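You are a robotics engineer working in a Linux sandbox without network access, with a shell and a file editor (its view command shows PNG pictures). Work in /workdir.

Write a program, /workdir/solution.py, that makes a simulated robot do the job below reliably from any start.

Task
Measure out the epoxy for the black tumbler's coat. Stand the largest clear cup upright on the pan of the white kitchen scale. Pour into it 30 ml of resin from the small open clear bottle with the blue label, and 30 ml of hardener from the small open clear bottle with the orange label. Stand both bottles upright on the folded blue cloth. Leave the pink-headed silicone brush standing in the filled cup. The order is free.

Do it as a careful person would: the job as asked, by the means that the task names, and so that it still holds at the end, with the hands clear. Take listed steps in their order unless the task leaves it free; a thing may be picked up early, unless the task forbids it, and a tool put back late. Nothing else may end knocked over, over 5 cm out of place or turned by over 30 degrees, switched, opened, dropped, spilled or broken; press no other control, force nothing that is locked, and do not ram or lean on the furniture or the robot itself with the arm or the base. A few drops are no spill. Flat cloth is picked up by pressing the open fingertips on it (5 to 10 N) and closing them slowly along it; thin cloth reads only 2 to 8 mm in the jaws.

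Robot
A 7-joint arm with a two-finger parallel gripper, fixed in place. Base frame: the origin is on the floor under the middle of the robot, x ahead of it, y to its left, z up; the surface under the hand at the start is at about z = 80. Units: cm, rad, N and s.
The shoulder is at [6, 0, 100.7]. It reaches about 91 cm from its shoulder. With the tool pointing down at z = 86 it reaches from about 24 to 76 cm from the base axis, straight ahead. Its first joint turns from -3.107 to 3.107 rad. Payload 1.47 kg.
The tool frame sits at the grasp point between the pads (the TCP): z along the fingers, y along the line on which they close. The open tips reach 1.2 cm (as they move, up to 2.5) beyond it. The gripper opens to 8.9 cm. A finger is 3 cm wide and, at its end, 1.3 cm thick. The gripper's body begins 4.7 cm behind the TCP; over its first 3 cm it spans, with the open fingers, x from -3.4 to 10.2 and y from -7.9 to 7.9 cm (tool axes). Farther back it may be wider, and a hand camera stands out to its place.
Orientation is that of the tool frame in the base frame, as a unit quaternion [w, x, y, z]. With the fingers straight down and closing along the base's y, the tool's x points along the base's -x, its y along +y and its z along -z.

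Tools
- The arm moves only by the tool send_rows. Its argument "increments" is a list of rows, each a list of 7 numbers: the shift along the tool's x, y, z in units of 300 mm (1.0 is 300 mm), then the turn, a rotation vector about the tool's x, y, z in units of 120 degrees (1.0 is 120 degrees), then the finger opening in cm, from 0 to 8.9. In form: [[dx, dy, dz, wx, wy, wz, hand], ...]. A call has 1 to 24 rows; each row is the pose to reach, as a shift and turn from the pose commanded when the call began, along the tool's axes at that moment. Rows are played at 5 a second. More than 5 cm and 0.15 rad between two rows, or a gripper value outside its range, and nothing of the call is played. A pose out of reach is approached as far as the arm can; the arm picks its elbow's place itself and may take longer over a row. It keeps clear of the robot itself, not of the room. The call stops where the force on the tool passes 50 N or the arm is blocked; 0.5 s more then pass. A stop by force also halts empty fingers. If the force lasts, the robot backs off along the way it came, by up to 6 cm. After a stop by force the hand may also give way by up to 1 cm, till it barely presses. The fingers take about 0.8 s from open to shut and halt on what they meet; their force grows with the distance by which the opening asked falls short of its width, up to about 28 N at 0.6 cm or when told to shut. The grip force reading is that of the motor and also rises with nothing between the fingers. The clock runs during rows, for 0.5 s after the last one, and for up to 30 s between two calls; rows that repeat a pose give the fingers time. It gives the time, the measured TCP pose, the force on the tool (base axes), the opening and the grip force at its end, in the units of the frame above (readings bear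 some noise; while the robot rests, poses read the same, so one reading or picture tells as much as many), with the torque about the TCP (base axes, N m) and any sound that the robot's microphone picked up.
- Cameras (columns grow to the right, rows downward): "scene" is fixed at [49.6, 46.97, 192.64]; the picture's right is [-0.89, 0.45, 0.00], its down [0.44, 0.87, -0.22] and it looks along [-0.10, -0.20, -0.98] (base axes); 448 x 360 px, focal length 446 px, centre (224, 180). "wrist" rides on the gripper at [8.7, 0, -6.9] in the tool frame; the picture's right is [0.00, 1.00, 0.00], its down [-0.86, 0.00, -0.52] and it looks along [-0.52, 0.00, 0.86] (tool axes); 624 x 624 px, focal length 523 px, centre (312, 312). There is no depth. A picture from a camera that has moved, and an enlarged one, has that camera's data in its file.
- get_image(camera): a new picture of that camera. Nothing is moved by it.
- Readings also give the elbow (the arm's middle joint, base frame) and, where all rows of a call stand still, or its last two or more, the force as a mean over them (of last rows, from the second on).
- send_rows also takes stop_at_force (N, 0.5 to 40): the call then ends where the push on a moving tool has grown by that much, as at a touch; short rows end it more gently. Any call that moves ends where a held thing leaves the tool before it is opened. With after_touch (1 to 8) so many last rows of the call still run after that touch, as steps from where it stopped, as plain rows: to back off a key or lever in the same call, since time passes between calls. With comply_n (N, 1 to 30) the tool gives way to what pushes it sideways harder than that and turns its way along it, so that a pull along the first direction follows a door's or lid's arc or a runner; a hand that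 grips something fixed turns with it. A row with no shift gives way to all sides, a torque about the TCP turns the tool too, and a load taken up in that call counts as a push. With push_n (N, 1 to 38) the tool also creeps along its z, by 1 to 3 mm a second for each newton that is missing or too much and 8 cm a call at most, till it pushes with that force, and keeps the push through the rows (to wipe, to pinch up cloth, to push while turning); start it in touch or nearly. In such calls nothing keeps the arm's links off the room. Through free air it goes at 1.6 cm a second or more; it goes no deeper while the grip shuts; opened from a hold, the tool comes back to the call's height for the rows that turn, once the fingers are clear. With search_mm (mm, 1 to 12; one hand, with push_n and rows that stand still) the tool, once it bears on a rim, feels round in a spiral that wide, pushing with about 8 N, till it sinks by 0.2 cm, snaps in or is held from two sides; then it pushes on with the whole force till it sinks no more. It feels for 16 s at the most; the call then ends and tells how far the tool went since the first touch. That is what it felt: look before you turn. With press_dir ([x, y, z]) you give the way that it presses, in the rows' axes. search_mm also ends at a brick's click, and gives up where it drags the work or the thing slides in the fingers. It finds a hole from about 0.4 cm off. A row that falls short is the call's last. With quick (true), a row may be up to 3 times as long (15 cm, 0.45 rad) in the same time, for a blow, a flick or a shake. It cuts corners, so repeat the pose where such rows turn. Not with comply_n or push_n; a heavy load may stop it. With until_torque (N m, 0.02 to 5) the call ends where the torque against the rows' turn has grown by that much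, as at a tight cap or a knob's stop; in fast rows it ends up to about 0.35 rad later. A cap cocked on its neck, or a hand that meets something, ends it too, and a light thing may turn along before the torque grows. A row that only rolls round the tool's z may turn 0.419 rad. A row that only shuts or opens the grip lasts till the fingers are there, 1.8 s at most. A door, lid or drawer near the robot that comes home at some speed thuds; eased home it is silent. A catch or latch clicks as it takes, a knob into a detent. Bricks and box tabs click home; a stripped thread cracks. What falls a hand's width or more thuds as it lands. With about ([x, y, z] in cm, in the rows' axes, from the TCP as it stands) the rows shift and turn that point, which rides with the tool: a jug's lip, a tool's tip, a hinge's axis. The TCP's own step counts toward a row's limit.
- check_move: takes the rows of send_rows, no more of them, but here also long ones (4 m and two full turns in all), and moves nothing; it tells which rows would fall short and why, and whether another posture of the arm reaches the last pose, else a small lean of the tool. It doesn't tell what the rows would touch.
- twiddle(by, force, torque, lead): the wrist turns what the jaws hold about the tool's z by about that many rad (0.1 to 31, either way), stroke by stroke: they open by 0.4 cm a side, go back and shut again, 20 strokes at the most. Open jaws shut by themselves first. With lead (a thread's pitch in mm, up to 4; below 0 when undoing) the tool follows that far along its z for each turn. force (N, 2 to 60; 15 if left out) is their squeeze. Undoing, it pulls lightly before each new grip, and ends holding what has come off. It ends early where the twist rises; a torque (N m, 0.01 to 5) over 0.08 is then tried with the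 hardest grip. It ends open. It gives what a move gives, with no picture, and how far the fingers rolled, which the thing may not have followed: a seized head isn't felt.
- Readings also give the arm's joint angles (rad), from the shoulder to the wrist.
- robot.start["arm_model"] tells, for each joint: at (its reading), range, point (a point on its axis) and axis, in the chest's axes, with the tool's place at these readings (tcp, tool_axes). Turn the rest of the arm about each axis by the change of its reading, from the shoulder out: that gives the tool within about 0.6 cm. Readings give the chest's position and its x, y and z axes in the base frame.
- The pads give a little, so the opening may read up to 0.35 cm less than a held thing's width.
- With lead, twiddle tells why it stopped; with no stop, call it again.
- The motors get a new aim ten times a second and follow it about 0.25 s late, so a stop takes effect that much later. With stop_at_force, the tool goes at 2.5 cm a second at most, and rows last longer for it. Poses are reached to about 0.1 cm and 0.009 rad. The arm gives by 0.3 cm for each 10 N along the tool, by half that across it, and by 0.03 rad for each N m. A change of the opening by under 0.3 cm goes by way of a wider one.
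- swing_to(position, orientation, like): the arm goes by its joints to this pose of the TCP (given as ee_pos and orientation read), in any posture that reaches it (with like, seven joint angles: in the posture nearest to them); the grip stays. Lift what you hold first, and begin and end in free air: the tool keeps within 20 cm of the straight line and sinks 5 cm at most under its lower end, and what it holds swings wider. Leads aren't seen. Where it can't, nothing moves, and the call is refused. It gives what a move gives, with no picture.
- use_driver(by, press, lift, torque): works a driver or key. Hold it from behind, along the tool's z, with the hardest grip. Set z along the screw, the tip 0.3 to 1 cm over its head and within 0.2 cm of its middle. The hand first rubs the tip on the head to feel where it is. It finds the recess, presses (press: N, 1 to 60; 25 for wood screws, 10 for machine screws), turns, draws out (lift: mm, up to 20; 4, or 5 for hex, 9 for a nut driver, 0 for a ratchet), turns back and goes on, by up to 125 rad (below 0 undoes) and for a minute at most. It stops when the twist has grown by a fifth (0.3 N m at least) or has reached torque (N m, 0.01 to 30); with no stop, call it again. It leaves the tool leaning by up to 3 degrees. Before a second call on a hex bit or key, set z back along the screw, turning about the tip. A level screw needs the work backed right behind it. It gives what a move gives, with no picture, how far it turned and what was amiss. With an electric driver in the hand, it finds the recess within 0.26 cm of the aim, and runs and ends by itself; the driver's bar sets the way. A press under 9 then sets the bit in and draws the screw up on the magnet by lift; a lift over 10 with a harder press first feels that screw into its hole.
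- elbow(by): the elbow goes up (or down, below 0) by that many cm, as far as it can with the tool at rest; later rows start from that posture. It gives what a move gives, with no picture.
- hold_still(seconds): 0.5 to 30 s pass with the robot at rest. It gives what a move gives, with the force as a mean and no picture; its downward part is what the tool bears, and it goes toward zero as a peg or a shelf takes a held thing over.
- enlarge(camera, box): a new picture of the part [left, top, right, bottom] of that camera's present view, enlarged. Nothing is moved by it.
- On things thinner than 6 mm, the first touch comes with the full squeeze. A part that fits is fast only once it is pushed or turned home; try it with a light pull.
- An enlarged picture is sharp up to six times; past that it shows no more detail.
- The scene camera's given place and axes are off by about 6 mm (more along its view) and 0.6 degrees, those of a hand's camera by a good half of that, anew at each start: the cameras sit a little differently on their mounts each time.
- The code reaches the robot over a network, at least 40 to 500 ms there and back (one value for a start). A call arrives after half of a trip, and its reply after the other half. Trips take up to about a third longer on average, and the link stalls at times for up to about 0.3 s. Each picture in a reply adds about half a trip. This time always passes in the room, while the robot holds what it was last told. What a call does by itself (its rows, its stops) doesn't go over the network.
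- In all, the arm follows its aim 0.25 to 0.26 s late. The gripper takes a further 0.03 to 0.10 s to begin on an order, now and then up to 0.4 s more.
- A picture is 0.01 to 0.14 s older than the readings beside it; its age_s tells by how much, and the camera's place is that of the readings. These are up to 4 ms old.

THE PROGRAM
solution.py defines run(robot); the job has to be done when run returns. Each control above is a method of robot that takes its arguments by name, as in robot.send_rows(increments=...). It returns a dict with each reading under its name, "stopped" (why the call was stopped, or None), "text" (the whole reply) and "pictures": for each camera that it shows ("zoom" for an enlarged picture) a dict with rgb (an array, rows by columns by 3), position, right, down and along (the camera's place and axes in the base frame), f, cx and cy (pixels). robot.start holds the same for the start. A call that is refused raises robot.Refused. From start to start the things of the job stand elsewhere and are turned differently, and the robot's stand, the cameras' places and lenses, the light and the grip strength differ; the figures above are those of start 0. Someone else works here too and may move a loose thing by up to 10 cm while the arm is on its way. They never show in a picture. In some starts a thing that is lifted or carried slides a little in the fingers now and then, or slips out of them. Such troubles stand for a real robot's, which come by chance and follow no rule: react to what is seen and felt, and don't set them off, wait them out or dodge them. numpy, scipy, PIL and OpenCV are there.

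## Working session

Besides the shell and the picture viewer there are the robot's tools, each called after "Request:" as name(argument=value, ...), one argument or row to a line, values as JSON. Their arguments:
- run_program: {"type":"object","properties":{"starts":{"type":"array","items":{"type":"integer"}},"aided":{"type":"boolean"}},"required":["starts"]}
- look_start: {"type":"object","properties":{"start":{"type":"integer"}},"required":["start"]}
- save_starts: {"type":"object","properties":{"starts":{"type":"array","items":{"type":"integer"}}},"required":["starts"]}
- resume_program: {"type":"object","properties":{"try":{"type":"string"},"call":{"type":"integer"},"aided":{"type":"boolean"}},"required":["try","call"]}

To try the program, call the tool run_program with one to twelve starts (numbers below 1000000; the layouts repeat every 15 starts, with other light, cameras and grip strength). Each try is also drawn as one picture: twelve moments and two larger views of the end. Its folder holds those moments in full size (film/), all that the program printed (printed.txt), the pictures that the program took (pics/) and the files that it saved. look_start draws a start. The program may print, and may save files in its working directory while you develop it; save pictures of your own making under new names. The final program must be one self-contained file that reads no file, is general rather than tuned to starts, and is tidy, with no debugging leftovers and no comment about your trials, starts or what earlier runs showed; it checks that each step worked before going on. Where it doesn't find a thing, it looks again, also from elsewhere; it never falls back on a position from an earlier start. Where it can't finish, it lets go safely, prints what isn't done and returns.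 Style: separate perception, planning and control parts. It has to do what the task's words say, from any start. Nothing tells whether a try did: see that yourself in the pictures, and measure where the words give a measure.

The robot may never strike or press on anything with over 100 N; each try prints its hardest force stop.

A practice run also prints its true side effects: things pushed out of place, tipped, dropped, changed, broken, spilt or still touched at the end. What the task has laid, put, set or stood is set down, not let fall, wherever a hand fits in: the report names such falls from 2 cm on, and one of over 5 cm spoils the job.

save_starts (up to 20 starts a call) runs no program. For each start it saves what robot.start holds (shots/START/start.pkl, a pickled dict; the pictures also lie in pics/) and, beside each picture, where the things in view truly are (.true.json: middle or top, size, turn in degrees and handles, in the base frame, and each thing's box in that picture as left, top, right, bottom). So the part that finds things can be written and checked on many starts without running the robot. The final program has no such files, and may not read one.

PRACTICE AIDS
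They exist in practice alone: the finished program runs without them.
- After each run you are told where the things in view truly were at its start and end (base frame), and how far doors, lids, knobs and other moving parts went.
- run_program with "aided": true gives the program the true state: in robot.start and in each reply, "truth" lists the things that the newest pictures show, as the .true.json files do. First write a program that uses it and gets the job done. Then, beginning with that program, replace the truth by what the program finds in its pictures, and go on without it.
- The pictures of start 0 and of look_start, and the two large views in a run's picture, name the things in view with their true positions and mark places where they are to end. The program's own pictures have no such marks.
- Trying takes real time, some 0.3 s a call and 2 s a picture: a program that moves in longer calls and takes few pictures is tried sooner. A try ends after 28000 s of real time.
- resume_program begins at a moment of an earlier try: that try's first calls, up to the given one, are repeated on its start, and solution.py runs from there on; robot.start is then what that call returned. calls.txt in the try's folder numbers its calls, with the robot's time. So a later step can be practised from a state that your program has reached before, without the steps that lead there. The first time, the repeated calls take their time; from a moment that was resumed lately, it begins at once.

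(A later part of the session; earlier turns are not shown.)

Request:
run_program(
  starts=[60,61,62,63,64,65,66,67,68,69,72,73],
  aided=true,
)

```text
start 60: the program ran to its end; ended at 454 s after 264 calls; force stops 0; side effects: none; picture: runs/024_start60/film.png
truly, at the start (base frame, cm): large mixing cup middle [67.7, 19.2, 84.5], turned -126.0 degrees; kitchen scale pan top [50.1, 35.9, 81.8], turned -45.0 degrees; fast resin bottle middle [27.9, 40.7, 86.9], turned -146.0 degrees; folded cleaning cloth middle [21.0, 57.5, 81.0], turned -122.0 degrees; fast hardener bottle middle [64.3, 29.3, 86.9], turned -47.0 degrees; silicone brush middle [67.7, 2.7, 80.5], turned -45.0 degrees; big cup top [67.7, 19.2, 80.4], turned -126.0 degrees; kitchen scale tare button middle [46.6, 24.7, 81.9], slid to -0.0 (shut 0.0, open 0.2); kitchen scale middle [48.8, 34.6, 80.9], turned -45.0 degrees
truly, at the end (base frame, cm): large mixing cup middle [50.4, 35.7, 86.3], turned -107.0 degrees; kitchen scale pan top [50.1, 35.9, 81.8], turned -45.0 degrees; fast resin bottle middle [18.4, 58.8, 88.9], turned -130.0 degrees; folded cleaning cloth middle [21.0, 57.5, 81.0], turned -122.0 degrees; fast hardener bottle middle [22.0, 52.7, 88.9], turned 0.0 degrees; silicone brush middle [48.8, 37.1, 89.0], turned -129.0 degrees; big cup top [50.4, 35.7, 82.2], turned -107.0 degrees; kitchen scale tare button middle [46.6, 24.7, 81.9], slid to -0.0 (shut 0.0, open 0.2); kitchen scale middle [48.8, 34.6, 80.9], turned -45.0 degrees; mixing cup middle [45.6, 62.6, 83.3], turned -49.0 degrees; cup turner middle [71.8, 55.4, 86.9], turned -45.0 degrees; turner arm middle [78.1, 49.1, 89.6], turned 135.0 degrees; mixing cup middle [40.3, 69.3, 83.3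], turned -63.0 degrees
truly, parts that move: kitchen scale tare button slides from 0 (shut) to 2 (open) mm: -0 at the start, -0 to -0 on the way, -0 at the end; drive socket turns from 0 (shut) to 360 (open) degrees: 0 at the start, 0 to 0 on the way, 0 at the end
Setback: the cup is not on the scale
Poured: 32 g of resin, 30 g of hardener
Done.

start 61: the program ran to its end; ended at 377 s after 229 calls; force stops 0; side effects: none; picture: runs/024_start61/film.png
truly, at the start (base frame, cm): large mixing cup middle [70.4, 16.4, 84.5], turned -97.0 degrees; kitchen scale pan top [46.5, 32.4, 81.8], turned -45.0 degrees; fast resin bottle middle [28.5, 35.9, 86.9], turned -128.0 degrees; folded cleaning cloth middle [18.0, 56.1, 81.0], turned -158.0 degrees; fast hardener bottle middle [56.5, 12.3, 86.9], turned -133.0 degrees; silicone brush middle [64.1, -0.8, 80.5], turned -45.0 degrees; big cup top [70.4, 16.4, 80.4], turned -97.0 degrees; kitchen scale tare button middle [43.1, 21.2, 81.9], slid to -0.0 (shut 0.0, open 0.2); kitchen scale middle [45.2, 31.1, 80.9], turned -45.0 degrees
truly, at the end (base frame, cm): large mixing cup middle [46.7, 32.6, 86.3], turned -70.0 degrees; kitchen scale pan top [46.5, 32.4, 81.8], turned -45.0 degrees; fast resin bottle middle [14.3, 56.7, 88.9], turned -105.0 degrees; folded cleaning cloth middle [18.0, 56.1, 81.0], turned -158.0 degrees; fast hardener bottle middle [22.6, 54.2, 88.9], turned -53.0 degrees; silicone brush middle [45.0, 33.9, 89.0], turned -124.0 degrees; big cup top [46.7, 32.6, 82.2], turned -70.0 degrees; kitchen scale middle [45.2, 31.1, 80.9], turned -45.0 degrees; kitchen scale tare button middle [43.1, 21.2, 81.9], slid to -0.0 (shut 0.0, open 0.2); mixing cup middle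 [42.0, 59.1, 83.3], turned -48.0 degrees; turner switch middle [59.8, 60.4, 94.1], turned to -12.0 degrees (shut -12.0, open 12.0); drive socket middle [63.4, 56.8, 89.6], turned to 0.0 degrees (shut 0.0, open 360.0); cup turner middle [68.3, 51.9, 86.9], turned -45.0 degrees; turner arm middle [74.6, 45.6, 89.6], turned 135.0 degrees; mixing cup middle [36.7, 65.8, 83.3], turned -63.0 degrees
truly, parts that move: kitchen scale tare button slides from 0 (shut) to 2 (open) mm: -0 at the start, -0 to -0 on the way, -0 at the end; turner switch turns from -12 (shut) to 12 (open) degrees: -12 at the start, -12 to -12 on the way, -12 at the end; drive socket turns from 0 (shut) to 360 (open) degrees: 0 at the start, 0 to 0 on the way, 0 at the end
Poured: 31 g of resin, 30 g of hardener
Done.

start 62: the program ran to its end; ended at 399 s after 234 calls; force stops 0; side effects: none; picture: runs/024_start62/film.png
truly, at the start (base frame, cm): large mixing cup middle [59.6, 10.4, 84.5], turned -139.0 degrees; kitchen scale pan top [46.5, 32.4, 81.8], turned -45.0 degrees; fast resin bottle middle [36.5, 48.2, 86.9], turned 18.0 degrees; folded cleaning cloth middle [16.6, 55.1, 81.0], turned 65.0 degrees; fast hardener bottle middle [51.8, 16.2, 86.9], turned 154.0 degrees; silicone brush middle [64.1, -0.8, 80.5], turned -45.0 degrees; kitchen scale middle [45.2, 31.1, 80.9], turned -45.0 degrees; mixing cup middle [42.0, 59.1, 83.3], turned -48.0 degrees; kitchen scale tare button middle [43.1, 21.2, 81.9], slid to -0.0 (shut 0.0, open 0.2); mixing cup middle [36.7, 65.8, 83.3], turned -63.0 degrees
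truly, at the end (base frame, cm): large mixing cup middle [47.4, 32.7, 86.3], turned -124.0 degrees; kitchen scale pan top [46.5, 32.4, 81.8], turned -45.0 degrees; fast resin bottle middle [13.2, 56.7, 88.9], turned 47.0 degrees; folded cleaning cloth middle [16.6, 55.1, 81.0], turned 65.0 degrees; fast hardener bottle middle [18.3, 50.4, 88.9], turned -153.0 degrees; silicone brush middle [45.8, 34.0, 89.0], turned -130.0 degrees; big cup top [47.4, 32.7, 82.2], turned -124.0 degrees; kitchen scale middle [45.2, 31.1, 80.9], turned -45.0 degrees; kitchen scale tare button middle [43.1, 21.2, 81.9], slid to -0.0 (shut 0.0, open 0.2); turner switch middle [59.8, 60.4, 94.1], turned to -12.0 degrees (shut -12.0, open 12.0); mixing cup middle [42.0, 59.1, 83.3], turned -48.0 degrees; drive socket middle [63.4, 56.8, 89.6], turned to 0.0 degrees (shut 0.0, open 360.0); cup turner middle [68.3, 51.9, 86.9], turned -45.0 degrees; turner arm middle [74.6, 45.6, 89.6], turned 135.0 degrees; black tumbler middle [82.4, 37.8, 89.5], turned 135.0 degrees
truly, parts that move: kitchen scale tare button slides from 0 (shut) to 2 (open) mm: -0 at the start, -0 to -0 on the way, -0 at the end; turner switch turns from -12 (shut) to 12 (open) degrees: -12 at the start, -12 to -12 on the way, -12 at the end; drive socket turns from 0 (shut) to 360 (open) degrees: 0 at the start, 0 to 0 on the way, 0 at the end
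Poured: 31 g of resin, 30 g of hardener
Done.

start 63: the program ran to its end; ended at 397 s after 229 calls; force stops 0; side effects: none; picture: runs/024_start63/film.png
truly, at the start (base frame, cm): large mixing cup middle [55.4, 24.0, 84.5], turned -67.0 degrees; kitchen scale pan top [46.5, 39.5, 81.8], turned -45.0 degrees; fast resin bottle middle [39.1, 52.4, 86.9], turned 12.0 degrees; folded cleaning cloth middle [18.9, 59.0, 81.0], turned -170.0 degrees; fast hardener bottle middle [60.3, 11.8, 86.9], turned 82.0 degrees; silicone brush middle [64.1, 6.2, 80.5], turned -45.0 degrees; big cup top [55.4, 24.0, 80.4], turned -67.0 degrees; kitchen scale tare button middle [43.1, 28.2, 81.9], slid to -0.0 (shut 0.0, open 0.2); kitchen scale middle [45.3, 38.2, 80.9], turned -45.0 degrees
truly, at the end (base frame, cm): large mixing cup middle [46.5, 39.6, 86.3], turned -49.0 degrees; kitchen scale pan top [46.5, 39.5, 81.8], turned -45.0 degrees; fast resin bottle middle [15.0, 62.0, 88.9], turned 37.0 degrees; folded cleaning cloth middle [18.9, 59.0, 81.0], turned -170.0 degrees; fast hardener bottle middle [22.8, 56.1, 88.9], turned 143.0 degrees; silicone brush middle [44.7, 40.5, 88.9], turned -123.0 degrees; big cup top [46.5, 39.6, 82.2], turned -49.0 degrees; kitchen scale tare button middle [43.1, 28.2, 81.9], slid to -0.0 (shut 0.0, open 0.2); kitchen scale middle [45.3, 38.2, 80.9], turned -45.0 degrees; mixing cup middle [42.1, 66.1, 83.3], turned -49.0 degrees; cup turner middle [68.3, 58.9, 86.9], turned -45.0 degrees; turner arm middle [74.6, 52.7, 89.6], turned 135.0 degrees
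truly, parts that move: kitchen scale tare button slides from 0 (shut) to 2 (open) mm: -0 at the start, -0 to -0 on the way, -0 at the end; turner switch turns from -12 (shut) to 12 (open) degrees: -12 at the start, -12 to -12 on the way, -12 at the end; drive socket turns from 0 (shut) to 360 (open) degrees: 0 at the start, 0 to 0 on the way, 0 at the end
Poured: 31 g of resin, 30 g of hardener
Done.

start 64: the program ran to its end; ended at 414 s after 226 calls; force stops 0; side effects: none; picture: runs/024_start64/film.png
truly, at the start (base frame, cm): large mixing cup middle [80.3, 16.7, 84.5], turned 25.0 degrees; kitchen scale pan top [46.5, 39.5, 81.8], turned -45.0 degrees; fast resin bottle middle [30.5, 47.9, 86.9], turned 94.0 degrees; folded cleaning cloth middle [18.1, 61.5, 81.0], turned 142.0 degrees; fast hardener bottle middle [58.6, 25.8, 86.9], turned -71.0 degrees; silicone brush middle [64.1, 6.2, 80.5], turned -45.0 degrees; big cup top [80.3, 16.7, 80.4], turned 25.0 degrees
truly, at the end (base frame, cm): large mixing cup middle [46.6, 39.5, 86.3], turned 56.0 degrees; kitchen scale pan top [46.5, 39.5, 81.8], turned -45.0 degrees; fast resin bottle middle [13.3, 60.9, 88.9], turned 111.0 degrees; folded cleaning cloth middle [18.1, 61.5, 81.0], turned 142.0 degrees; fast hardener bottle middle [18.7, 56.7, 88.9], turned -9.0 degrees; silicone brush middle [45.0, 40.6, 88.9], turned -123.0 degrees; big cup top [46.6, 39.5, 82.2], turned 56.0 degrees; kitchen scale tare button middle [43.1, 28.2, 81.9], slid to -0.0 (shut 0.0, open 0.2); kitchen scale middle [45.2, 38.2, 80.9], turned -45.0 degrees; mixing cup middle [42.0, 66.1, 83.3], turned -48.0 degrees; turner switch middle [59.8, 67.4, 94.1], turned to -12.0 degrees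 (shut -12.0, open 12.0); drive socket middle [63.4, 63.9, 89.6], turned to 0.0 degrees (shut 0.0, open 360.0); cup turner middle [68.3, 58.9, 86.9], turned -45.0 degrees; turner arm middle [74.6, 52.7, 89.6], turned 135.0 degrees; mixing cup middle [36.7, 72.8, 83.3], turned -63.0 degrees
truly, parts that move: turner switch turns from -12 (shut) to 12 (open) degrees: -12 at the start, -12 to -12 on the way, -12 at the end; kitchen scale tare button slides from 0 (shut) to 2 (open) mm: -0 at the start, -0 to -0 on the way, -0 at the end; drive socket turns from 0 (shut) to 360 (open) degrees: 0 at the start, 0 to 0 on the way, 0 at the end
Poured: 32 g of resin, 30 g of hardener
Done.

start 65: the program ran to its end; ended at 408 s after 165 calls; force stops 0; side effects: big cup tipped; picture: runs/024_start65/film.png
truly, at the start (base frame, cm): large mixing cup middle [73.8, -5.3, 84.5], turned 6.0 degrees; kitchen scale pan top [43.0, 28.9, 81.8], turned -45.0 degrees; fast resin bottle middle [27.3, 39.3, 86.9], turned -116.0 degrees; folded cleaning cloth middle [14.0, 50.8, 81.0], turned 45.0 degrees; fast hardener bottle middle [55.2, 8.4, 86.9], turned 54.0 degrees; silicone brush middle [60.6, -4.4, 80.5], turned -45.0 degrees; big cup top [73.8, -5.3, 80.4], turned 6.0 degrees
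truly, at the end (base frame, cm): large mixing cup middle [74.1, -15.3, 83.8], turned -29.0 degrees; kitchen scale pan top [43.0, 28.9, 81.8], turned -45.0 degrees; fast resin bottle middle [27.3, 39.3, 86.9], turned -116.0 degrees; folded cleaning cloth middle [14.0, 50.8, 81.0], turned 45.0 degrees; fast hardener bottle middle [55.2, 8.4, 86.9], turned 54.0 degrees; silicone brush middle [60.6, -4.4, 80.5], turned -45.0 degrees; big cup top [75.7, -11.5, 83.4], turned -29.0 degrees; kitchen scale tare button middle [39.5, 17.6, 81.9], slid to -0.0 (shut 0.0, open 0.2); kitchen scale middle [41.7, 27.6, 80.9], turned -45.0 degrees; turner switch middle [56.2, 56.8, 94.1], turned to -12.0 degrees (shut -12.0, open 12.0); mixing cup middle [38.5, 55.5, 83.3], turned -48.0 degrees; drive socket middle [59.9, 53.3, 89.6], turned to 0.0 degrees (shut 0.0, open 360.0); cup turner middle [64.7, 48.3, 86.9], turned -45.0 degrees; turner arm middle [71.0, 42.1, 89.6], turned 135.0 degrees; mixing cup middle [33.2, 62.2, 83.3], turned -63.0 degrees
truly, parts that move: turner switch turns from -12 (shut) to 12 (open) degrees: -12 at the start, -12 to -12 on the way, -12 at the end; drive socket turns from 0 (shut) to 360 (open) degrees: 0 at the start, 0 to 0 on the way, 0 at the end; kitchen scale tare button slides from 0 (shut) to 2 (open) mm: -0 at the start, -0 to -0 on the way, -0 at the end
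Setback: stopped in row 6: the held thing left the tool; the commanded pose is now the measured one
Setback: the cup is not to be seen
Setback: the cup is not to be seen
Poured: 0 g of resin, 0 g of hardener
Not done: stand the cup on the scale; pour the resin and stand its bottle on the cloth; pour the hardener and stand its bottle on the cloth; stand the brush in the cup

start 66: the program ran to its end; ended at 384 s after 240 calls; force stops 0; side effects: none; picture: runs/024_start66/film.png
truly, at the start (base frame, cm): large mixing cup middle [60.3, 16.1, 84.5], turned -69.0 degrees; kitchen scale pan top [43.0, 28.9, 81.8], turned -45.0 degrees; fast resin bottle middle [22.0, 35.5, 86.9], turned 171.0 degrees; folded cleaning cloth middle [11.2, 50.0, 81.0], turned -42.0 degrees; fast hardener bottle middle [72.1, 7.2, 86.9], turned -75.0 degrees; silicone brush middle [60.6, -4.4, 80.5], turned -45.0 degrees; big cup top [60.3, 16.1, 80.4], turned -69.0 degrees; kitchen scale tare button middle [39.5, 17.6, 81.9], slid to -0.0 (shut 0.0, open 0.2)
truly, at the end (base frame, cm): large mixing cup middle [42.9, 29.3, 86.3], turned -44.0 degrees; kitchen scale pan top [43.0, 28.9, 81.8], turned -45.0 degrees; fast resin bottle middle [11.6, 54.8, 88.9], turned -171.0 degrees; folded cleaning cloth middle [11.2, 50.0, 81.0], turned -42.0 degrees; fast hardener bottle middle [13.9, 47.3, 88.9], turned -12.0 degrees; silicone brush middle [41.1, 30.4, 89.0], turned -122.0 degrees; big cup top [42.9, 29.3, 82.2], turned -44.0 degrees; kitchen scale middle [41.7, 27.6, 80.9], turned -45.0 degrees; kitchen scale tare button middle [39.5, 17.6, 81.9], slid to -0.0 (shut 0.0, open 0.2); mixing cup middle [38.5, 55.5, 83.3], turned -48.0 degrees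; turner switch middle [56.2, 56.8, 94.1], turned to -12.0 degrees (shut -12.0, open 12.0); drive socket middle [59.9, 53.3, 89.6], turned to 0.0 degrees (shut 0.0, open 360.0); cup turner middle [64.7, 48.3, 86.9], turned -45.0 degrees; turner arm middle [71.0, 42.1, 89.6], turned 135.0 degrees; mixing cup middle [33.2, 62.2, 83.3], turned -63.0 degrees
truly, parts that move: kitchen scale tare button slides from 0 (shut) to 2 (open) mm: -0 at the start, -0 to -0 on the way, -0 at the end; turner switch turns from -12 (shut) to 12 (open) degrees: -12 at the start, -12 to -12 on the way, -12 at the end; drive socket turns from 0 (shut) to 360 (open) degrees: 0 at the start, 0 to 0 on the way, 0 at the end
Poured: 33 g of resin, 30 g of hardener
Done.

start 67: the program ran to its end; ended at 483 s after 261 calls; force stops 0; side effects: none; picture: runs/024_start67/film.png
truly, at the start (base frame, cm): large mixing cup middle [60.1, 21.8, 84.5], turned 99.0 degrees; kitchen scale pan top [43.0, 35.9, 81.8], turned -45.0 degrees; fast resin bottle middle [21.8, 42.8, 86.9], turned -21.0 degrees; folded cleaning cloth middle [16.2, 58.7, 81.0], turned -45.0 degrees; fast hardener bottle middle [70.7, 10.9, 86.9], turned -28.0 degrees; silicone brush middle [60.6, 2.7, 80.5], turned -45.0 degrees; big cup top [60.1, 21.8, 80.4], turned 99.0 degrees
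truly, at the end (base frame, cm): large mixing cup middle [42.9, 36.2, 86.3], turned 121.0 degrees; kitchen scale pan top [43.0, 35.9, 81.8], turned -45.0 degrees; fast resin bottle middle [11.6, 58.5, 88.9], turned -11.0 degrees; folded cleaning cloth middle [16.2, 58.7, 81.0], turned -45.0 degrees; fast hardener bottle middle [16.1, 54.0, 88.9], turned 42.0 degrees; silicone brush middle [41.2, 37.4, 89.0], turned -122.0 degrees; big cup top [42.9, 36.2, 82.2], turned 121.0 degrees; kitchen scale middle [41.7, 34.7, 80.9], turned -45.0 degrees; kitchen scale tare button middle [39.5, 24.7, 81.9], slid to -0.0 (shut 0.0, open 0.2); mixing cup middle [38.5, 62.6, 83.3], turned -48.0 degrees; turner switch middle [56.2, 63.9, 94.1], turned to -12.0 degrees (shut -12.0, open 12.0); drive socket middle [59.9, 60.4, 89.6], turned to 0.0 degrees (shut 0.0, open 360.0); cup turner middle [64.7, 55.4, 86.9], turned -45.0 degrees; turner arm middle [71.0, 49.2, 89.6], turned 135.0 degrees; mixing cup middle [33.2, 69.3, 83.3], turned -63.0 degrees
truly, parts that move: turner switch turns from -12 (shut) to 12 (open) degrees: -12 at the start, -12 to -12 on the way, -12 at the end; kitchen scale tare button slides from 0 (shut) to 2 (open) mm: -0 at the start, -0 to -0 on the way, -0 at the end; drive socket turns from 0 (shut) to 360 (open) degrees: 0 at the start, 0 to 0 on the way, 0 at the end
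Setback: stopped in row 7: the held thing left the tool; the commanded pose is now the measured one
Poured: 32 g of resin, 30 g of hardener
Done.

start 68: the program ran to its end; ended at 647 s after 412 calls; force stops 0; side effects: none; picture: runs/024_start68/film.png
truly, at the start (base frame, cm): large mixing cup middle [75.8, 17.7, 84.5], turned 151.0 degrees; kitchen scale pan top [46.5, 39.5, 81.8], turned -45.0 degrees; fast resin bottle middle [40.6, 54.8, 86.9], turned 115.0 degrees; folded cleaning cloth middle [20.6, 59.3, 81.0], turned 115.0 degrees; fast hardener bottle middle [48.8, 20.0, 86.9], turned -36.0 degrees; silicone brush middle [64.1, 6.2, 80.5], turned -45.0 degrees; big cup top [75.8, 17.7, 80.4], turned 151.0 degrees; kitchen scale tare button middle [43.1, 28.2, 81.9], slid to -0.0 (shut 0.0, open 0.2)
truly, at the end (base frame, cm): large mixing cup middle [46.9, 39.4, 86.3], turned 177.0 degrees; kitchen scale pan top [46.5, 39.5, 81.8], turned -45.0 degrees; fast resin bottle middle [21.4, 59.3, 88.9], turned 131.0 degrees; folded cleaning cloth middle [20.6, 59.3, 81.0], turned 115.0 degrees; fast hardener bottle middle [49.3, 20.6, 86.9], turned -31.0 degrees; silicone brush middle [45.0, 40.4, 89.0], turned -123.0 degrees; big cup top [46.9, 39.4, 82.2], turned 177.0 degrees; kitchen scale tare button middle [43.1, 28.2, 81.9], slid to -0.0 (shut 0.0, open 0.2); kitchen scale middle [45.2, 38.2, 80.9], turned -45.0 degrees; turner switch middle [59.8, 67.4, 94.1], turned to -12.0 degrees (shut -12.0, open 12.0); mixing cup middle [42.0, 66.1, 83.3], turned -48.0 degrees; drive socket middle [63.4, 63.9, 89.6], turned to 0.0 degrees (shut 0.0, open 360.0); cup turner middle [68.3, 58.9, 86.9], turned -45.0 degrees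; turner arm middle [74.6, 52.7, 89.6], turned 135.0 degrees; mixing cup middle [36.7, 72.8, 83.3], turned -63.0 degrees
truly, parts that move: kitchen scale tare button slides from 0 (shut) to 2 (open) mm: -0 at the start, -0 to -0 on the way, -0 at the end; turner switch turns from -12 (shut) to 12 (open) degrees: -12 at the start, -12 to -12 on the way, -12 at the end; drive socket turns from 0 (shut) to 360 (open) degrees: 0 at the start, 0 to 0 on the way, 0 at the end
Setback: the cloth is not where it was
Setback: stopped in row 7: the held thing left the tool; the commanded pose is now the measured one
Setback: the arm finds no way with the hardener
Setback: the arm finds no way with the hardener
Setback: the arm finds no way with the hardener
Setback: the arm finds no way with the hardener
Setback: the arm finds no way with the hardener
Poured: 31 g of resin, 30 g of hardener
Not done: pour the hardener and stand its bottle on the cloth

start 69: the program ran to its end; ended at 387 s after 232 calls; force stops 0; side effects: none; picture: runs/024_start69/film.png
truly, at the start (base frame, cm): large mixing cup middle [72.0, 24.6, 84.5], turned 41.0 degrees; kitchen scale pan top [50.0, 35.9, 81.8], turned -45.0 degrees; fast resin bottle middle [37.6, 43.7, 86.9], turned -15.0 degrees; folded cleaning cloth middle [18.1, 56.4, 81.0], turned 48.0 degrees; fast hardener bottle middle [62.2, 27.5, 86.9], turned 57.0 degrees; silicone brush middle [67.7, 2.7, 80.5], turned -45.0 degrees; big cup top [72.0, 24.6, 80.4], turned 41.0 degrees
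truly, at the end (base frame, cm): large mixing cup middle [50.2, 36.1, 86.3], turned 42.0 degrees; kitchen scale pan top [50.0, 35.9, 81.8], turned -45.0 degrees; fast resin bottle middle [13.2, 56.1, 88.9], turned 14.0 degrees; folded cleaning cloth middle [18.1, 56.4, 81.0], turned 48.0 degrees; fast hardener bottle middle [18.2, 51.6, 88.9], turned 118.0 degrees; silicone brush middle [48.4, 37.3, 89.1], turned -127.0 degrees; big cup top [50.2, 36.1, 82.2], turned 42.0 degrees; kitchen scale middle [48.8, 34.7, 80.9], turned -45.0 degrees; kitchen scale tare button middle [46.6, 24.7, 81.9], slid to -0.0 (shut 0.0, open 0.2); mixing cup middle [45.6, 62.6, 83.3], turned -48.0 degrees; drive socket middle [66.9, 60.4, 89.6], turned to 0.0 degrees (shut 0.0, open 360.0); cup turner middle [71.8, 55.4, 86.9], turned -45.0 degrees; turner arm middle [78.1, 49.2, 89.6], turned 135.0 degrees; mixing cup middle [40.3, 69.3, 83.3], turned -63.0 degrees
truly, parts that move: kitchen scale tare button slides from 0 (shut) to 2 (open) mm: -0 at the start, -0 to -0 on the way, -0 at the end; drive socket turns from 0 (shut) to 360 (open) degrees: 0 at the start, 0 to 0 on the way, 0 at the end; turner switch turns from -12 (shut) to 12 (open) degrees: -12 at the start, -12 to -12 on the way, -12 at the end
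Poured: 31 g of resin, 30 g of hardener
Done.

start 72: the program ran to its end; ended at 391 s after 237 calls; force stops 0; side effects: none; picture: runs/024_start72/film.png
truly, at the start (base frame, cm): large mixing cup middle [47.9, 24.3, 84.5], turned 130.0 degrees; kitchen scale pan top [35.9, 35.9, 81.8], turned -45.0 degrees; fast resin bottle middle [18.7, 41.2, 86.9], turned -176.0 degrees; folded cleaning cloth middle [8.1, 57.1, 81.0], turned -61.0 degrees; fast hardener bottle middle [50.0, 9.8, 86.9], turned 143.0 degrees; silicone brush middle [53.5, 2.7, 80.5], turned -45.0 degrees; big cup top [47.9, 24.3, 80.4], turned 130.0 degrees; kitchen scale tare button middle [32.4, 24.7, 81.9], slid to -0.0 (shut 0.0, open 0.2); kitchen scale middle [34.6, 34.7, 80.9], turned -45.0 degrees
truly, at the end (base frame, cm): large mixing cup middle [35.8, 36.4, 86.3], turned 155.0 degrees; kitchen scale pan top [35.9, 35.9, 81.8], turned -45.0 degrees; fast resin bottle middle [3.8, 58.1, 88.9], turned -144.0 degrees; folded cleaning cloth middle [8.1, 57.1, 81.0], turned -61.0 degrees; fast hardener bottle middle [13.0, 55.7, 88.9], turned -147.0 degrees; silicone brush middle [33.8, 37.4, 89.0], turned -113.0 degrees; big cup top [35.8, 36.4, 82.2], turned 155.0 degrees; kitchen scale tare button middle [32.4, 24.7, 81.9], slid to -0.0 (shut 0.0, open 0.2); kitchen scale middle [34.6, 34.7, 80.9], turned -45.0 degrees; turner switch middle [49.2, 63.9, 94.1], turned to -12.0 degrees (shut -12.0, open 12.0); mixing cup middle [31.4, 62.6, 83.3], turned -48.0 degrees; drive socket middle [52.8, 60.4, 89.6], turned to 0.0 degrees (shut 0.0, open 360.0); cup turner middle [57.7, 55.4, 86.9], turned -45.0 degrees; turner arm middle [64.0, 49.2, 89.6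], turned 135.0 degrees; mixing cup middle [26.1, 69.3, 83.3], turned -63.0 degrees
truly, parts that move: kitchen scale tare button slides from 0 (shut) to 2 (open) mm: -0 at the start, -0 to -0 on the way, -0 at the end; turner switch turns from -12 (shut) to 12 (open) degrees: -12 at the start, -12 to -12 on the way, -12 at the end; drive socket turns from 0 (shut) to 360 (open) degrees: 0 at the start, 0 to 0 on the way, 0 at the end
Poured: 32 g of resin, 31 g of hardener
Done.

start 73: the program ran to its end; ended at 417 s after 240 calls; force stops 0; side effects: none; picture: runs/024_start73/film.png
truly, at the start (base frame, cm): large mixing cup middle [58.5, 23.4, 84.5], turned 149.0 degrees; kitchen scale pan top [43.0, 28.9, 81.8], turned -45.0 degrees; fast resin bottle middle [35.8, 46.1, 86.9], turned -7.0 degrees; folded cleaning cloth middle [15.6, 49.4, 81.0], turned -136.0 degrees; fast hardener bottle middle [50.4, 4.1, 86.9], turned -4.0 degrees; silicone brush middle [60.6, -4.4, 80.5], turned -45.0 degrees; big cup top [58.5, 23.4, 80.4], turned 149.0 degrees; kitchen scale middle [41.7, 27.6, 80.9], turned -45.0 degrees; kitchen scale tare button middle [39.5, 17.6, 81.9], slid to -0.0 (shut 0.0, open 0.2); turner switch middle [56.2, 56.8, 94.1], turned to -12.0 degrees (shut -12.0, open 12.0); mixing cup middle [38.5, 55.5, 83.3], turned -48.0 degrees; drive socket middle [59.9, 53.3, 89.6], turned to 0.0 degrees (shut 0.0, open 360.0); mixing cup middle [33.2, 62.2, 83.3], turned -63.0 degrees
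truly, at the end (base frame, cm): large mixing cup middle [43.0, 28.8, 86.3], turned 164.0 degrees; kitchen scale pan top [43.0, 28.9, 81.8], turned -45.0 degrees; fast resin bottle middle [11.0, 49.6, 88.9], turned 0.0 degrees; folded cleaning cloth middle [15.6, 49.4, 81.0], turned -136.0 degrees; fast hardener bottle middle [15.5, 44.7, 88.9], turned 69.0 degrees; silicone brush middle [41.3, 30.1, 89.0], turned -128.0 degrees; big cup top [43.0, 28.8, 82.2], turned 164.0 degrees; kitchen scale middle [41.7, 27.6, 80.9], turned -45.0 degrees; kitchen scale tare button middle [39.5, 17.6, 81.9], slid to -0.0 (shut 0.0, open 0.2); mixing cup middle [38.5, 55.5, 83.3], turned -48.0 degrees; turner switch middle [56.2, 56.8, 94.1], turned to -12.0 degrees (shut -12.0, open 12.0); drive socket middle [59.9, 53.3, 89.6], turned to 0.0 degrees (shut 0.0, open 360.0); cup turner middle [64.7, 48.3, 86.9], turned -45.0 degrees; turner arm middle [71.0, 42.1, 89.6], turned 135.0 degrees; mixing cup middle [33.2, 62.2, 83.3], turned -63.0 degrees
truly, parts that move: kitchen scale tare button slides from 0 (shut) to 2 (open) mm: -0 at the start, -0 to -0 on the way, -0 at the end; turner switch turns from -12 (shut) to 12 (open) degrees: -12 at the start, -12 to -12 on the way, -12 at the end; drive socket turns from 0 (shut) to 360 (open) degrees: 0 at the start, 0 to 0 on the way, 0 at the end
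Poured: 32 g of resin, 30 g of hardener
Done.
```

```bash
cd /workdir; mkdir -p dev/data/024; for s in 60 65 67 68; do cp -r runs/024_start$s dev/data/024/; done; grep -n "move_cup" runs/024_start65/log.txt; awk '/> move_cup/{f=1} f' runs/024_start65/log.txt | head -60 | cut -c1-220
```

```text
54:> move_cup
95:> move_cup
181:> move_cup
> move_cup
  #34 swing n=0 t=77.5 p=[67.76, -4.76, 106.04] o=8.85 F=[1.1, -0.3, 0.0] q=[ 0.03  0.1  -0.11  1.87  0.02  0.63 -0.01]  
  #35 image wrist
    saw brush [66.19  0.98 80.  ] s=0.29 err=0.15 | cup [73.88 -5.42 80.  ] s=0.92 err=0.15  1.8s
> choose cup
< choose (array([73.07, -9.27, 88.6 ]), 3, 0.0)
  #37 send_ n=3 t=83.2 p=[73.07, -9.38, 104.95] o=4.02 F=[-0.2, 0.6, 0.0] q=[-0.16  0.37 -0.01  1.48  0.15  0.87 -0.14]  
> drift cup
  #38 image wrist
    saw cup [73.75 -5.35 80.  ] s=0.84 err=0.07 (of ('cup',)) 0.7s
< drift [-0.14  0.07  0.  ]
  #39 send_ n=3 t=86.2 p=[73.02, -9.18, 95.69] o=4.02 F=[-0.3, 0.0, -0.6] q=[-0.17  0.43  0.01  1.66  0.18  0.63 -0.18]  
> drift cup
  #40 image wrist
    saw cup [73.82 -5.25 80.  ] s=0.85 err=0.06 (of ('cup',)) 0.3s
< drift [-0.06  0.17  0.  ]
  #41 send_ n=2 t=88.6 p=[72.98, -9.11, 92.87] o=4.02 F=[-0.7, -0.5, 0.1] q=[-0.17  0.46  0.02  1.7   0.2   0.56 -0.2 ]  
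> drift cup
  #42 image wrist
    saw cup [73.92 -5.23 80.  ] s=0.79 err=0.14 (of ('cup',)) 0.2s
< drift [0.04 0.2  0.  ]
  #43 send_ n=3 t=91.2 p=[73.17, -9.11, 88.56] o=4.02 F=[0.3, -0.7, -0.2] q=[-0.18  0.53  0.03  1.73  0.21  0.47 -0.24]  
> take cup
  #44 send_ n=2 t=93.9 p=[73.18, -9.2, 88.56] o=0.99 F=[-1.1, 0.6, 2.1] q=[-0.18  0.53  0.03  1.72  0.22  0.47 -0.24]  
> lift
    TRUE large mixing cup [73.8 -5.5 84.6] -> [73.8 -5.5 86.4] 6.0 1
  #45 send_ n=2 t=95.2 p=[73.15, -9.2, 90.43] o=0.99 F=[-0.6, 0.0, -1.0] q=[-0.18  0.5   0.03  1.71  0.21  0.52 -0.23]  
    TRUE large mixing cup [73.8 -5.5 86.4] -> [ 72.9 -14.8  83.8] -27.0 85
  #46 send_ n=6 t=97.9 p=[73.04, -9.2, 104.98] o=0.01 F=[-0.1, -0.5, 0.3] q=[-0.17  0.37 -0.    1.48  0.15  0.87 -0.15] stopped in row 6: the held thing left the tool; the commanded pose is now the measured one 
> make_safe
    TRUE large mixing cup [ 72.9 -14.8  83.8] -> [ 74.1 -15.3  83.8] -29.0 85
  #47 hold_ n=0 t=99.3 p=[73.04, -9.19, 104.96] o=0.01 F=[0.3, -0.2, 0.2] q=[-0.17  0.37 -0.    1.48  0.15  0.87 -0.15]  
  #48 send_ n=2 t=101.1 p=[73.04, -9.19, 104.96] o=4.0 F=[-0.1, -0.1, 0.0] q=[-0.17  0.37 -0.    1.48  0.15  0.87 -0.15]  
  #49 send_ n=4 t=102.8 p=[72.98, -9.25, 111.97] o=4.0 F=[-0.4, -0.9, -0.1] q=[-0.17  0.38 -0.01  1.26  0.14  1.08 -0.12]  
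> cup_is_on_pan
  #50 swing_to REFUSED it found no way there; nothing moved
  #51 send_ n=14 t=106.9 p=[38.96, 24.57, 105.96] o=4.0 F=[0.0, -0.5, 0.2] q=[ 0.25 -0.67  0.34  2.53  0.36  0.73 -0.27]  
  #52 send_ n=2 t=108.9 p=[38.96, 24.57, 105.96] o=8.91 F=[1.3, 0.0, -0.1] q=[ 0.25 -0.67  0.34  2.53  0.36  0.73 -0.27]  
  #53 image wrist
    saw scale [43.09 28.85 81.8 ] s=0.93 err=0.11  1.8s
< cup_is_on_pan False
> move_cup
  #54 swing n=0 t=114.3 p=[67.85, -4.53, 106.06] o=8.91 F=[0.5, 0.4, 0.2] q=[-0.08  0.1   0.01  1.86 -0.01  0.64  0.01]  
  #55 image wrist
    saw brush [66.16  1.   80.  ] s=0.30 err=0.11  1.6s
  #56 swing n=0 t=119.1 p=[67.92, -4.8, 117.91] o=8.91 F=[0.2, -0.1, -0.1] q=[-0.08  0.1   0.01  1.52 -0.    0.98  0.  ]  
  #57 image wrist
    saw hardener [55.33  8.34 80.  ] s=1.00 err=0.15 | brush [66.15  1.02 80.  ] s=0.29 err=0.09  2.3s
  #58 swing n=0 t=124.6 p=[69.12, -8.71, 107.94] o=8.91 F=[0.2, 1.0, -0.5] q=[-0.69  0.3   0.52  1.54  0.3   0.99 -0.97]  
  #59 elbow n=0 t=125.8 p=[69.11, -8.71, 107.93] o=8.91 F=[-0.9, -0.7, -0.2] q=[-0.69  0.3   0.52  1.54  0.3   0.99 -0.97]  
  #60 image wrist
    saw brush [66.14  0.99 80.  ] s=0.30 err=0.10  1.7s
  #61 swing n=0 t=131.8 p=[69.62, -0.98, 107.91] o=8.91 F=[0.6, 0.8, 0.1] q=[ 0.7   0.33 -0.72  1.55 -0.21  0.97  0.92]  
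  #62 elbow n=0 t=133.0 p=[69.62, -0.99, 107.89] o=8.91 F=[-0.1, 0.0, 0.9] q=[ 0.7   0.33 -0.72  1.55 -0.21  0.97  0.92]  
  #63 image wrist
    saw brush [66.14  1.   80.  ] s=0.29 err=0.10  1.9s
> search
  #64 swing n=0 t=138.7 p=[10.74, 51.73, 118.07] o=8.91 F=[-0.8, 0.3, -0.1] q=[ 1.43 -0.3   0.04  2.    0.03  0.81 -0.02]  
  #65 image wrist
    saw cloth [13.95 50.69 82.  ] s=0.99 err=0.13  2.2s
```

View /workdir/runs/024_start65/film.png

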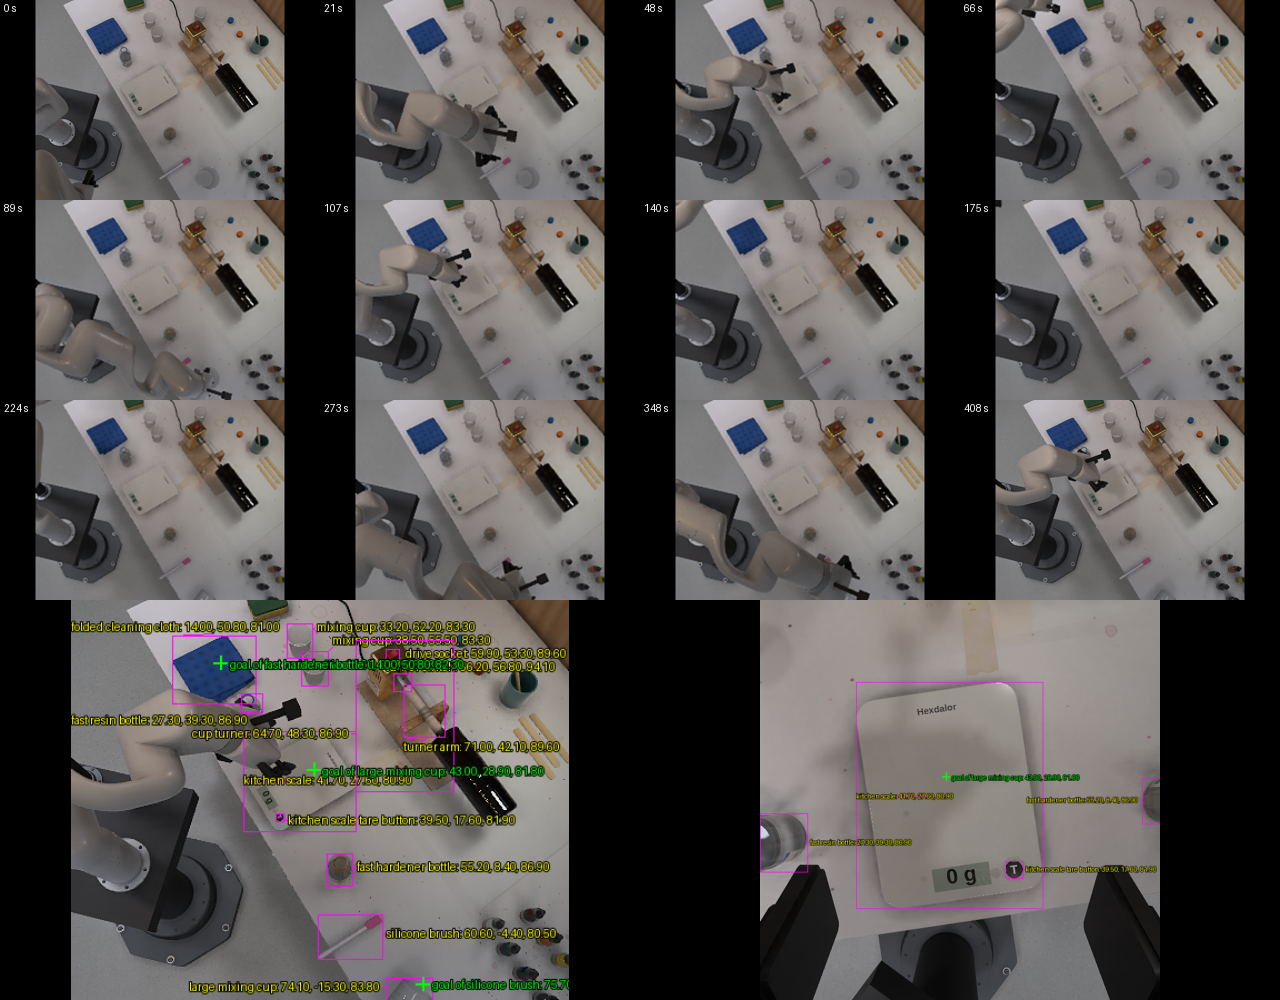

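```bash
cd /workdir; n=$(grep -n "> stand_on_cloth" runs/024_start68/log.txt | head -1 | cut -d: -f1); sed -n "$n,\$p" runs/024_start68/log.txt | grep -v "image wrist" | cut -c1-230 | head -110
```

```text
> stand_on_cloth
    ring (array([ 4.01,  0.  , -2.42]), np.float64(29.8))
    TRUE fast resin bottle [ 37.1  36.5 100.1] -> [ 37.2  36.4 104.4] 122.0 1
  #121 send_ n=2 t=197.8 p=[37.16, 36.4, 105.03] o=4.99 F=[-0.3, -0.6, -1.0] q=[ 1.02 -0.39  0.03  2.5  -1.38  0.64  1.78]  
> choose resin
< choose (array([21.53, 59.12, 89.57]), -50, np.float64(-0.95))
    TRUE fast resin bottle [ 37.2  36.4 104.4] -> [ 21.5  59.4 104.4] 131.0 1
  #123 send_ n=8 t=200.4 p=[21.46, 59.38, 104.97] o=4.99 F=[0.9, 0.4, -1.3] q=[ 1.22  0.19  0.38  1.89 -1.3   1.02  1.86]  
  #124 image scene
> doubt cloth
> make_safe
  #125 hold_ n=0 t=201.6 p=[21.47, 59.35, 105.01] o=4.99 F=[0.6, -0.2, -0.8] q=[ 1.22  0.18  0.38  1.89 -1.3   1.02  1.86]  
    TRUE fast resin bottle [ 21.5  59.4 104.4] -> [40.6 54.5 90.8] 113.0 2
  #126 send_ n=11 t=204.4 p=[40.66, 54.51, 91.58] o=4.99 F=[0.6, -0.3, 0.4] q=[ 1.12  0.47  0.13  1.84 -1.49  0.94  2.14]  
    TRUE fast resin bottle [40.6 54.5 90.8] -> [40.6 54.6 87. ] 113.0 2
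  #127 send_ n=18 t=207.4 p=[40.69, 54.61, 87.81] o=4.99 F=[0.1, 0.6, 0.5] q=[ 1.13  0.54  0.12  1.83 -1.54  0.94  2.22] stopped in row 12: the force on the tool changed by as much as was asked; the commanded pose now lies on the 
  #128 send_ n=2 t=208.7 p=[40.69, 54.61, 87.8] o=7.65 F=[0.1, 0.0, 0.9] q=[ 1.13  0.54  0.12  1.83 -1.54  0.94  2.22]  
  #129 send_ n=5 t=210.3 p=[33.01, 53.52, 92.21] o=7.65 F=[-0.3, -0.1, 0.2] q=[ 1.2   0.38  0.2   1.96 -1.42  1.06  2.19]  
  #130 send_ n=4 t=211.7 p=[32.96, 53.45, 105.12] o=7.65 F=[-0.3, 0.1, -0.4] q=[ 1.18  0.18  0.24  1.87 -1.24  1.12  1.89]  
> bottle_is_on_cloth resin
  #131 swing n=0 t=214.6 p=[37.44, 49.72, 106.09] o=7.65 F=[-0.4, 0.9, -0.5] q=[ 0.81 -0.01  0.19  1.99  0.01  0.61 -0.01]  
  #132 send_ n=2 t=215.8 p=[37.43, 49.72, 106.09] o=8.88 F=[0.0, 0.1, -0.8] q=[ 0.81 -0.01  0.19  1.99  0.01  0.61 -0.01]  
    saw resin [41.   54.59 80.  ] s=1.00 err=0.10  1.8s
< bottle_is_on_cloth False
  #134 swing n=0 t=220.1 p=[22.84, 51.34, 112.03] o=8.88 F=[0.9, -0.5, -0.1] q=[ 1.21 -0.19  0.04  2.01  0.02  0.78 -0.01]  
    saw resin [40.94 54.59 80.  ] s=0.88 err=0.04 | cloth [20.84 59.13 82.  ] s=0.99 err=0.29  2.2s
> take_bottle resin
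  #136 swing n=0 t=223.9 p=[37.84, 49.54, 105.96] o=8.88 F=[0.0, -0.1, 0.3] q=[ 1.05 -0.   -0.06  1.99  0.01  0.61 -0.02]  
    saw resin [41.03 54.6  80.  ] s=1.00 err=0.13  1.9s
> choose resin
< choose (array([41.03, 54.6 , 87.5 ]), -50, 0.0)
  #139 send_ n=9 t=228.9 p=[33.32, 53.61, 105.05] o=7.6 F=[-0.7, 0.2, -1.5] q=[ 1.26  0.2   0.15  1.86 -1.23  1.11  1.9 ]  
> drift resin
    saw resin [40.98 54.59 80.  ] s=1.00 err=0.08 (of ('resin',)) 0.4s
< drift [-0.05 -0.01  0.  ]
  #141 send_ n=4 t=230.9 p=[33.19, 53.73, 92.03] o=7.6 F=[0.2, 0.6, 0.7] q=[ 1.21  0.39  0.19  1.94 -1.41  1.05  2.19]  
> drift resin
    saw resin [40.84 54.55 80.  ] s=1.00 err=0.07 (of ('resin',)) 0.2s
< drift [-0.19 -0.04  0.  ]
  #143 send_ n=3 t=233.2 p=[36.09, 53.89, 90.06] o=7.6 F=[0.2, 0.0, 0.5] q=[ 1.18  0.44  0.16  1.92 -1.46  1.    2.2 ]  
  #144 send_ n=1 t=234.0 p=[36.16, 53.91, 90.27] o=7.6 F=[0.1, 0.0, 0.2] q=[ 1.18  0.44  0.16  1.91 -1.46  1.01  2.21]  
> drift resin
    saw resin [40.9 54.6 80. ] s=0.98 err=0.00 (of ('resin',)) 0.2s
< drift [-0.13  0.    0.  ]
  #146 send_ n=4 t=235.7 p=[41.01, 54.73, 87.62] o=7.6 F=[-0.3, -0.8, 0.8] q=[ 1.13  0.55  0.12  1.82 -1.53  0.93  2.21]  
  #147 send_ n=1 t=236.5 p=[40.92, 54.55, 87.56] o=7.6 F=[-0.6, 0.2, -0.2] q=[ 1.13  0.55  0.12  1.83 -1.54  0.93  2.22]  
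> take resin
  #148 send_ n=2 t=238.6 p=[40.84, 54.56, 87.54] o=4.99 F=[0.0, -0.4, 0.1] q=[ 1.13  0.55  0.12  1.83 -1.54  0.93  2.22]  
    ring (array([ 4.08,  0.  , -2.18]), np.float64(29.8))
> lift
    TRUE fast resin bottle [41.  54.6 86.9] -> [40.9 54.5 88.8] 113.0 0
  #150 send_ n=2 t=239.8 p=[40.79, 54.51, 89.4] o=4.99 F=[0.1, -0.9, -1.9] q=[ 1.12  0.51  0.12  1.84 -1.51  0.93  2.18]  
    TRUE fast resin bottle [40.9 54.5 88.8] -> [ 40.9  54.5 104.4] 113.0 0
  #151 send_ n=7 t=241.8 p=[40.71, 54.48, 105.0] o=4.99 F=[0.0, -0.3, -1.7] q=[ 1.08  0.28  0.18  1.76 -1.28  1.    1.82]  
< take_bottle Hold(point=array([ 4.08,  0.  , -2.18]), pitch=0.5206351947862161)
> stand_on_cloth
    ring (array([ 4.11,  0.  , -2.18]), np.float64(29.6))
> choose resin
< choose (array([21.37, 59.13, 89.58]), -50, np.float64(-0.95))
    TRUE fast resin bottle [ 40.9  54.5 104.4] -> [ 21.7  59.1 104.2] 130.0 0
  #154 send_ n=6 t=244.0 p=[21.58, 59.04, 104.86] o=4.99 F=[0.4, 0.8, -1.1] q=[ 1.25  0.18  0.35  1.9  -1.3   1.02  1.87]  
  #155 image scene
> doubt cloth
> set_down
    TRUE fast resin bottle [ 21.7  59.1 104.3] -> [21.5 59.2 91.8] 131.0 0
  #156 send_ n=6 t=246.0 p=[21.35, 59.18, 92.41] o=4.99 F=[0.1, -0.1, -1.8] q=[ 1.27  0.37  0.33  1.98 -1.52  0.99  2.17]  
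  #157 send_ n=1 t=246.7 p=[21.38, 59.16, 92.03] o=4.99 F=[1.2, -0.2, -1.7] q=[ 1.27  0.38  0.33  1.98 -1.53  0.99  2.18]  
    TRUE fast resin bottle [21.5 59.2 91.4] -> [21.5 59.3 88.9] 131.0 0
  #158 send_ n=14 t=249.4 p=[21.33, 59.25, 89.53] o=4.99 F=[-0.1, -0.1, -0.1] q=[ 1.28  0.43  0.32  1.97 -1.57  1.    2.24] stopped in row 11: the force on the tool changed by as much as was asked; the commanded pose now lies on t
  #159 send_ n=2 t=250.8 p=[21.33, 59.25, 89.53] o=7.64 F=[0.1, 0.0, 0.3] q=[ 1.28  0.43  0.32  1.97 -1.57  1.    2.24]  
  #160 send_ n=5 t=252.3 p=[14.28, 55.77, 93.95] o=7.64 F=[0.4, 0.5, -0.5] q=[ 1.35  0.26  0.41  2.08 -1.41  1.11  2.2 ]  
  #161 send_ n=4 t=253.7 p=[14.13, 55.72, 105.07] o=7.64 F=[0.5, 0.1, -0.6] q=[ 1.32  0.09  0.44  2.   -1.23  1.14  1.93]  
> make_safe
> bottle_is_on_cloth resin
  #162 swing n=0 t=256.6 p=[19.94, 53.4, 105.96] o=7.64 F=[-0.4, -0.1, -0.8] q=[ 1.34 -0.12 -0.02  2.12 -0.    0.6   0.01]  
  #163 send_ n=2 t=257.8 p=[19.95, 53.41, 106.0] o=8.85 F=[0.0, -0.6, 0.4] q=[ 1.34 -0.12 -0.02  2.12 -0.    0.6   0.01]  
    saw resin [21.49 59.32 82.  ] s=0.90 err=0.09 | cloth [20.71 59.2  82.  ] s=0.99 err=0.15  1.7s
< bottle_is_on_cloth True
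> make_safe
  #165 swing n=0 t=260.9 p=[19.22, 53.4, 112.04] o=8.85 F=[0.2, 0.8, 0.9] q=[ 1.33 -0.15 -0.    1.98  0.    0.77  0.  ]  
    saw resin [21.52 59.33 82.  ] s=0.96 err=0.13 | cloth [20.72 59.16 82.  ] s=0.99 err=0.19  2.1s
> cup_is_on_pan
  #167 swing n=0 t=265.7 p=[37.14, 30.19, 105.93] o=8.85 F=[-0.6, 0.2, 0.2] q=[-0.06 -0.72  0.69  2.44  0.72  0.83 -0.53]  
  #168 elbow n=0 t=267.0 p=[37.14, 30.21, 106.02] o=8.85 F=[0.3, -0.1, 0.2] q=[ 0.4  -0.57  0.33  2.48  0.31  0.68 -0.23]  
    saw cup [46.92 39.31 81.8 ] s=0.86 err=0.10 | scale [46.54 39.56 81.8 ] s=0.93 err=0.07  2.4s
< cup_is_on_pan True
> weigh
< weigh 45
> take_bottle hardener
  #170 swing n=0 t=271.9 p=[43.57, 16.97, 105.98] o=8.85 F=[0.1, -0.3, -0.2] q=[-0.54 -0.89  0.73  2.47  0.87  0.98 -0.64]  
  #171 elbow n=0 t=273.2 p=[43.59, 16.94, 106.0] o=8.85 F=[-0.3, 0.3, 0.0] q=[ 0.02 -0.66  0.35  2.52  0.37  0.73 -0.27]  
    saw hardener [48.83 19.95 80.  ] s=1.00 err=0.06 | brush [69.53 11.77 80.  ] s=0.29 err=0.10 | scale [46.76 39.5  81.8 ] s=0.92 err=0.26  2.4s
> choose hardener
< choose (array([48.83, 19.95, 87.5 ]), 50, 0.0)
  #174 send_ n=9 t=278.6 p=[46.81, 12.43, 105.08] o=7.61 F=[-1.0, 0.0, -0.1] q=[ 0.67 -0.45 -0.72  2.44  0.91  0.99 -1.85]  
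> drift hardener
    saw hardener [48.83 19.91 80.  ] s=1.00 err=0.09 (of ('hardener',)) 0.4s
< drift [-0.01 -0.04  0.  ]
  #176 send_ n=4 t=280.6 p=[46.56, 12.33, 91.98] o=7.61 F=[-0.5, 0.3, 0.2] q=[ 0.79 -0.14 -0.91  2.54  1.24  1.   -2.32]  
  #177 send_ n=1 t=281.4 p=[46.86, 12.43, 91.98] o=7.61 F=[0.1, 0.0, 0.0] q=[ 0.8  -0.11 -0.92  2.52  1.25  1.02 -2.33]  
> drift hardener
    saw hardener [48.83 19.88 80.  ] s=1.00 err=0.13 (of ('hardener',)) 0.2s
< drift [-0.   -0.07  0.  ]
  #179 send_ n=3 t=282.9 p=[47.62, 15.44, 90.29] o=7.61 F=[-0.5, 1.0, 0.3] q=[ 0.84 -0.02 -0.88  2.51  1.4   1.02 -2.38]  
> drift hardener
    saw hardener [48.84 19.9  80.  ] s=0.98 err=0.11 (of ('hardener',)) 0.2s
< drift [ 0.01 -0.05  0.  ]
  #181 send_ n=4 t=284.8 p=[48.9, 19.94, 87.46] o=7.61 F=[1.1, 0.2, -0.5] q=[ 0.88  0.15 -0.8   2.45  1.59  1.04 -2.44]  
> take hardener
  #182 send_ n=2 t=286.6 p=[48.9, 19.92, 87.47] o=5.11 F=[-0.8, -0.4, 2.8] q=[ 0.88  0.15 -0.8   2.45  1.59  1.04 -2.44]  
```

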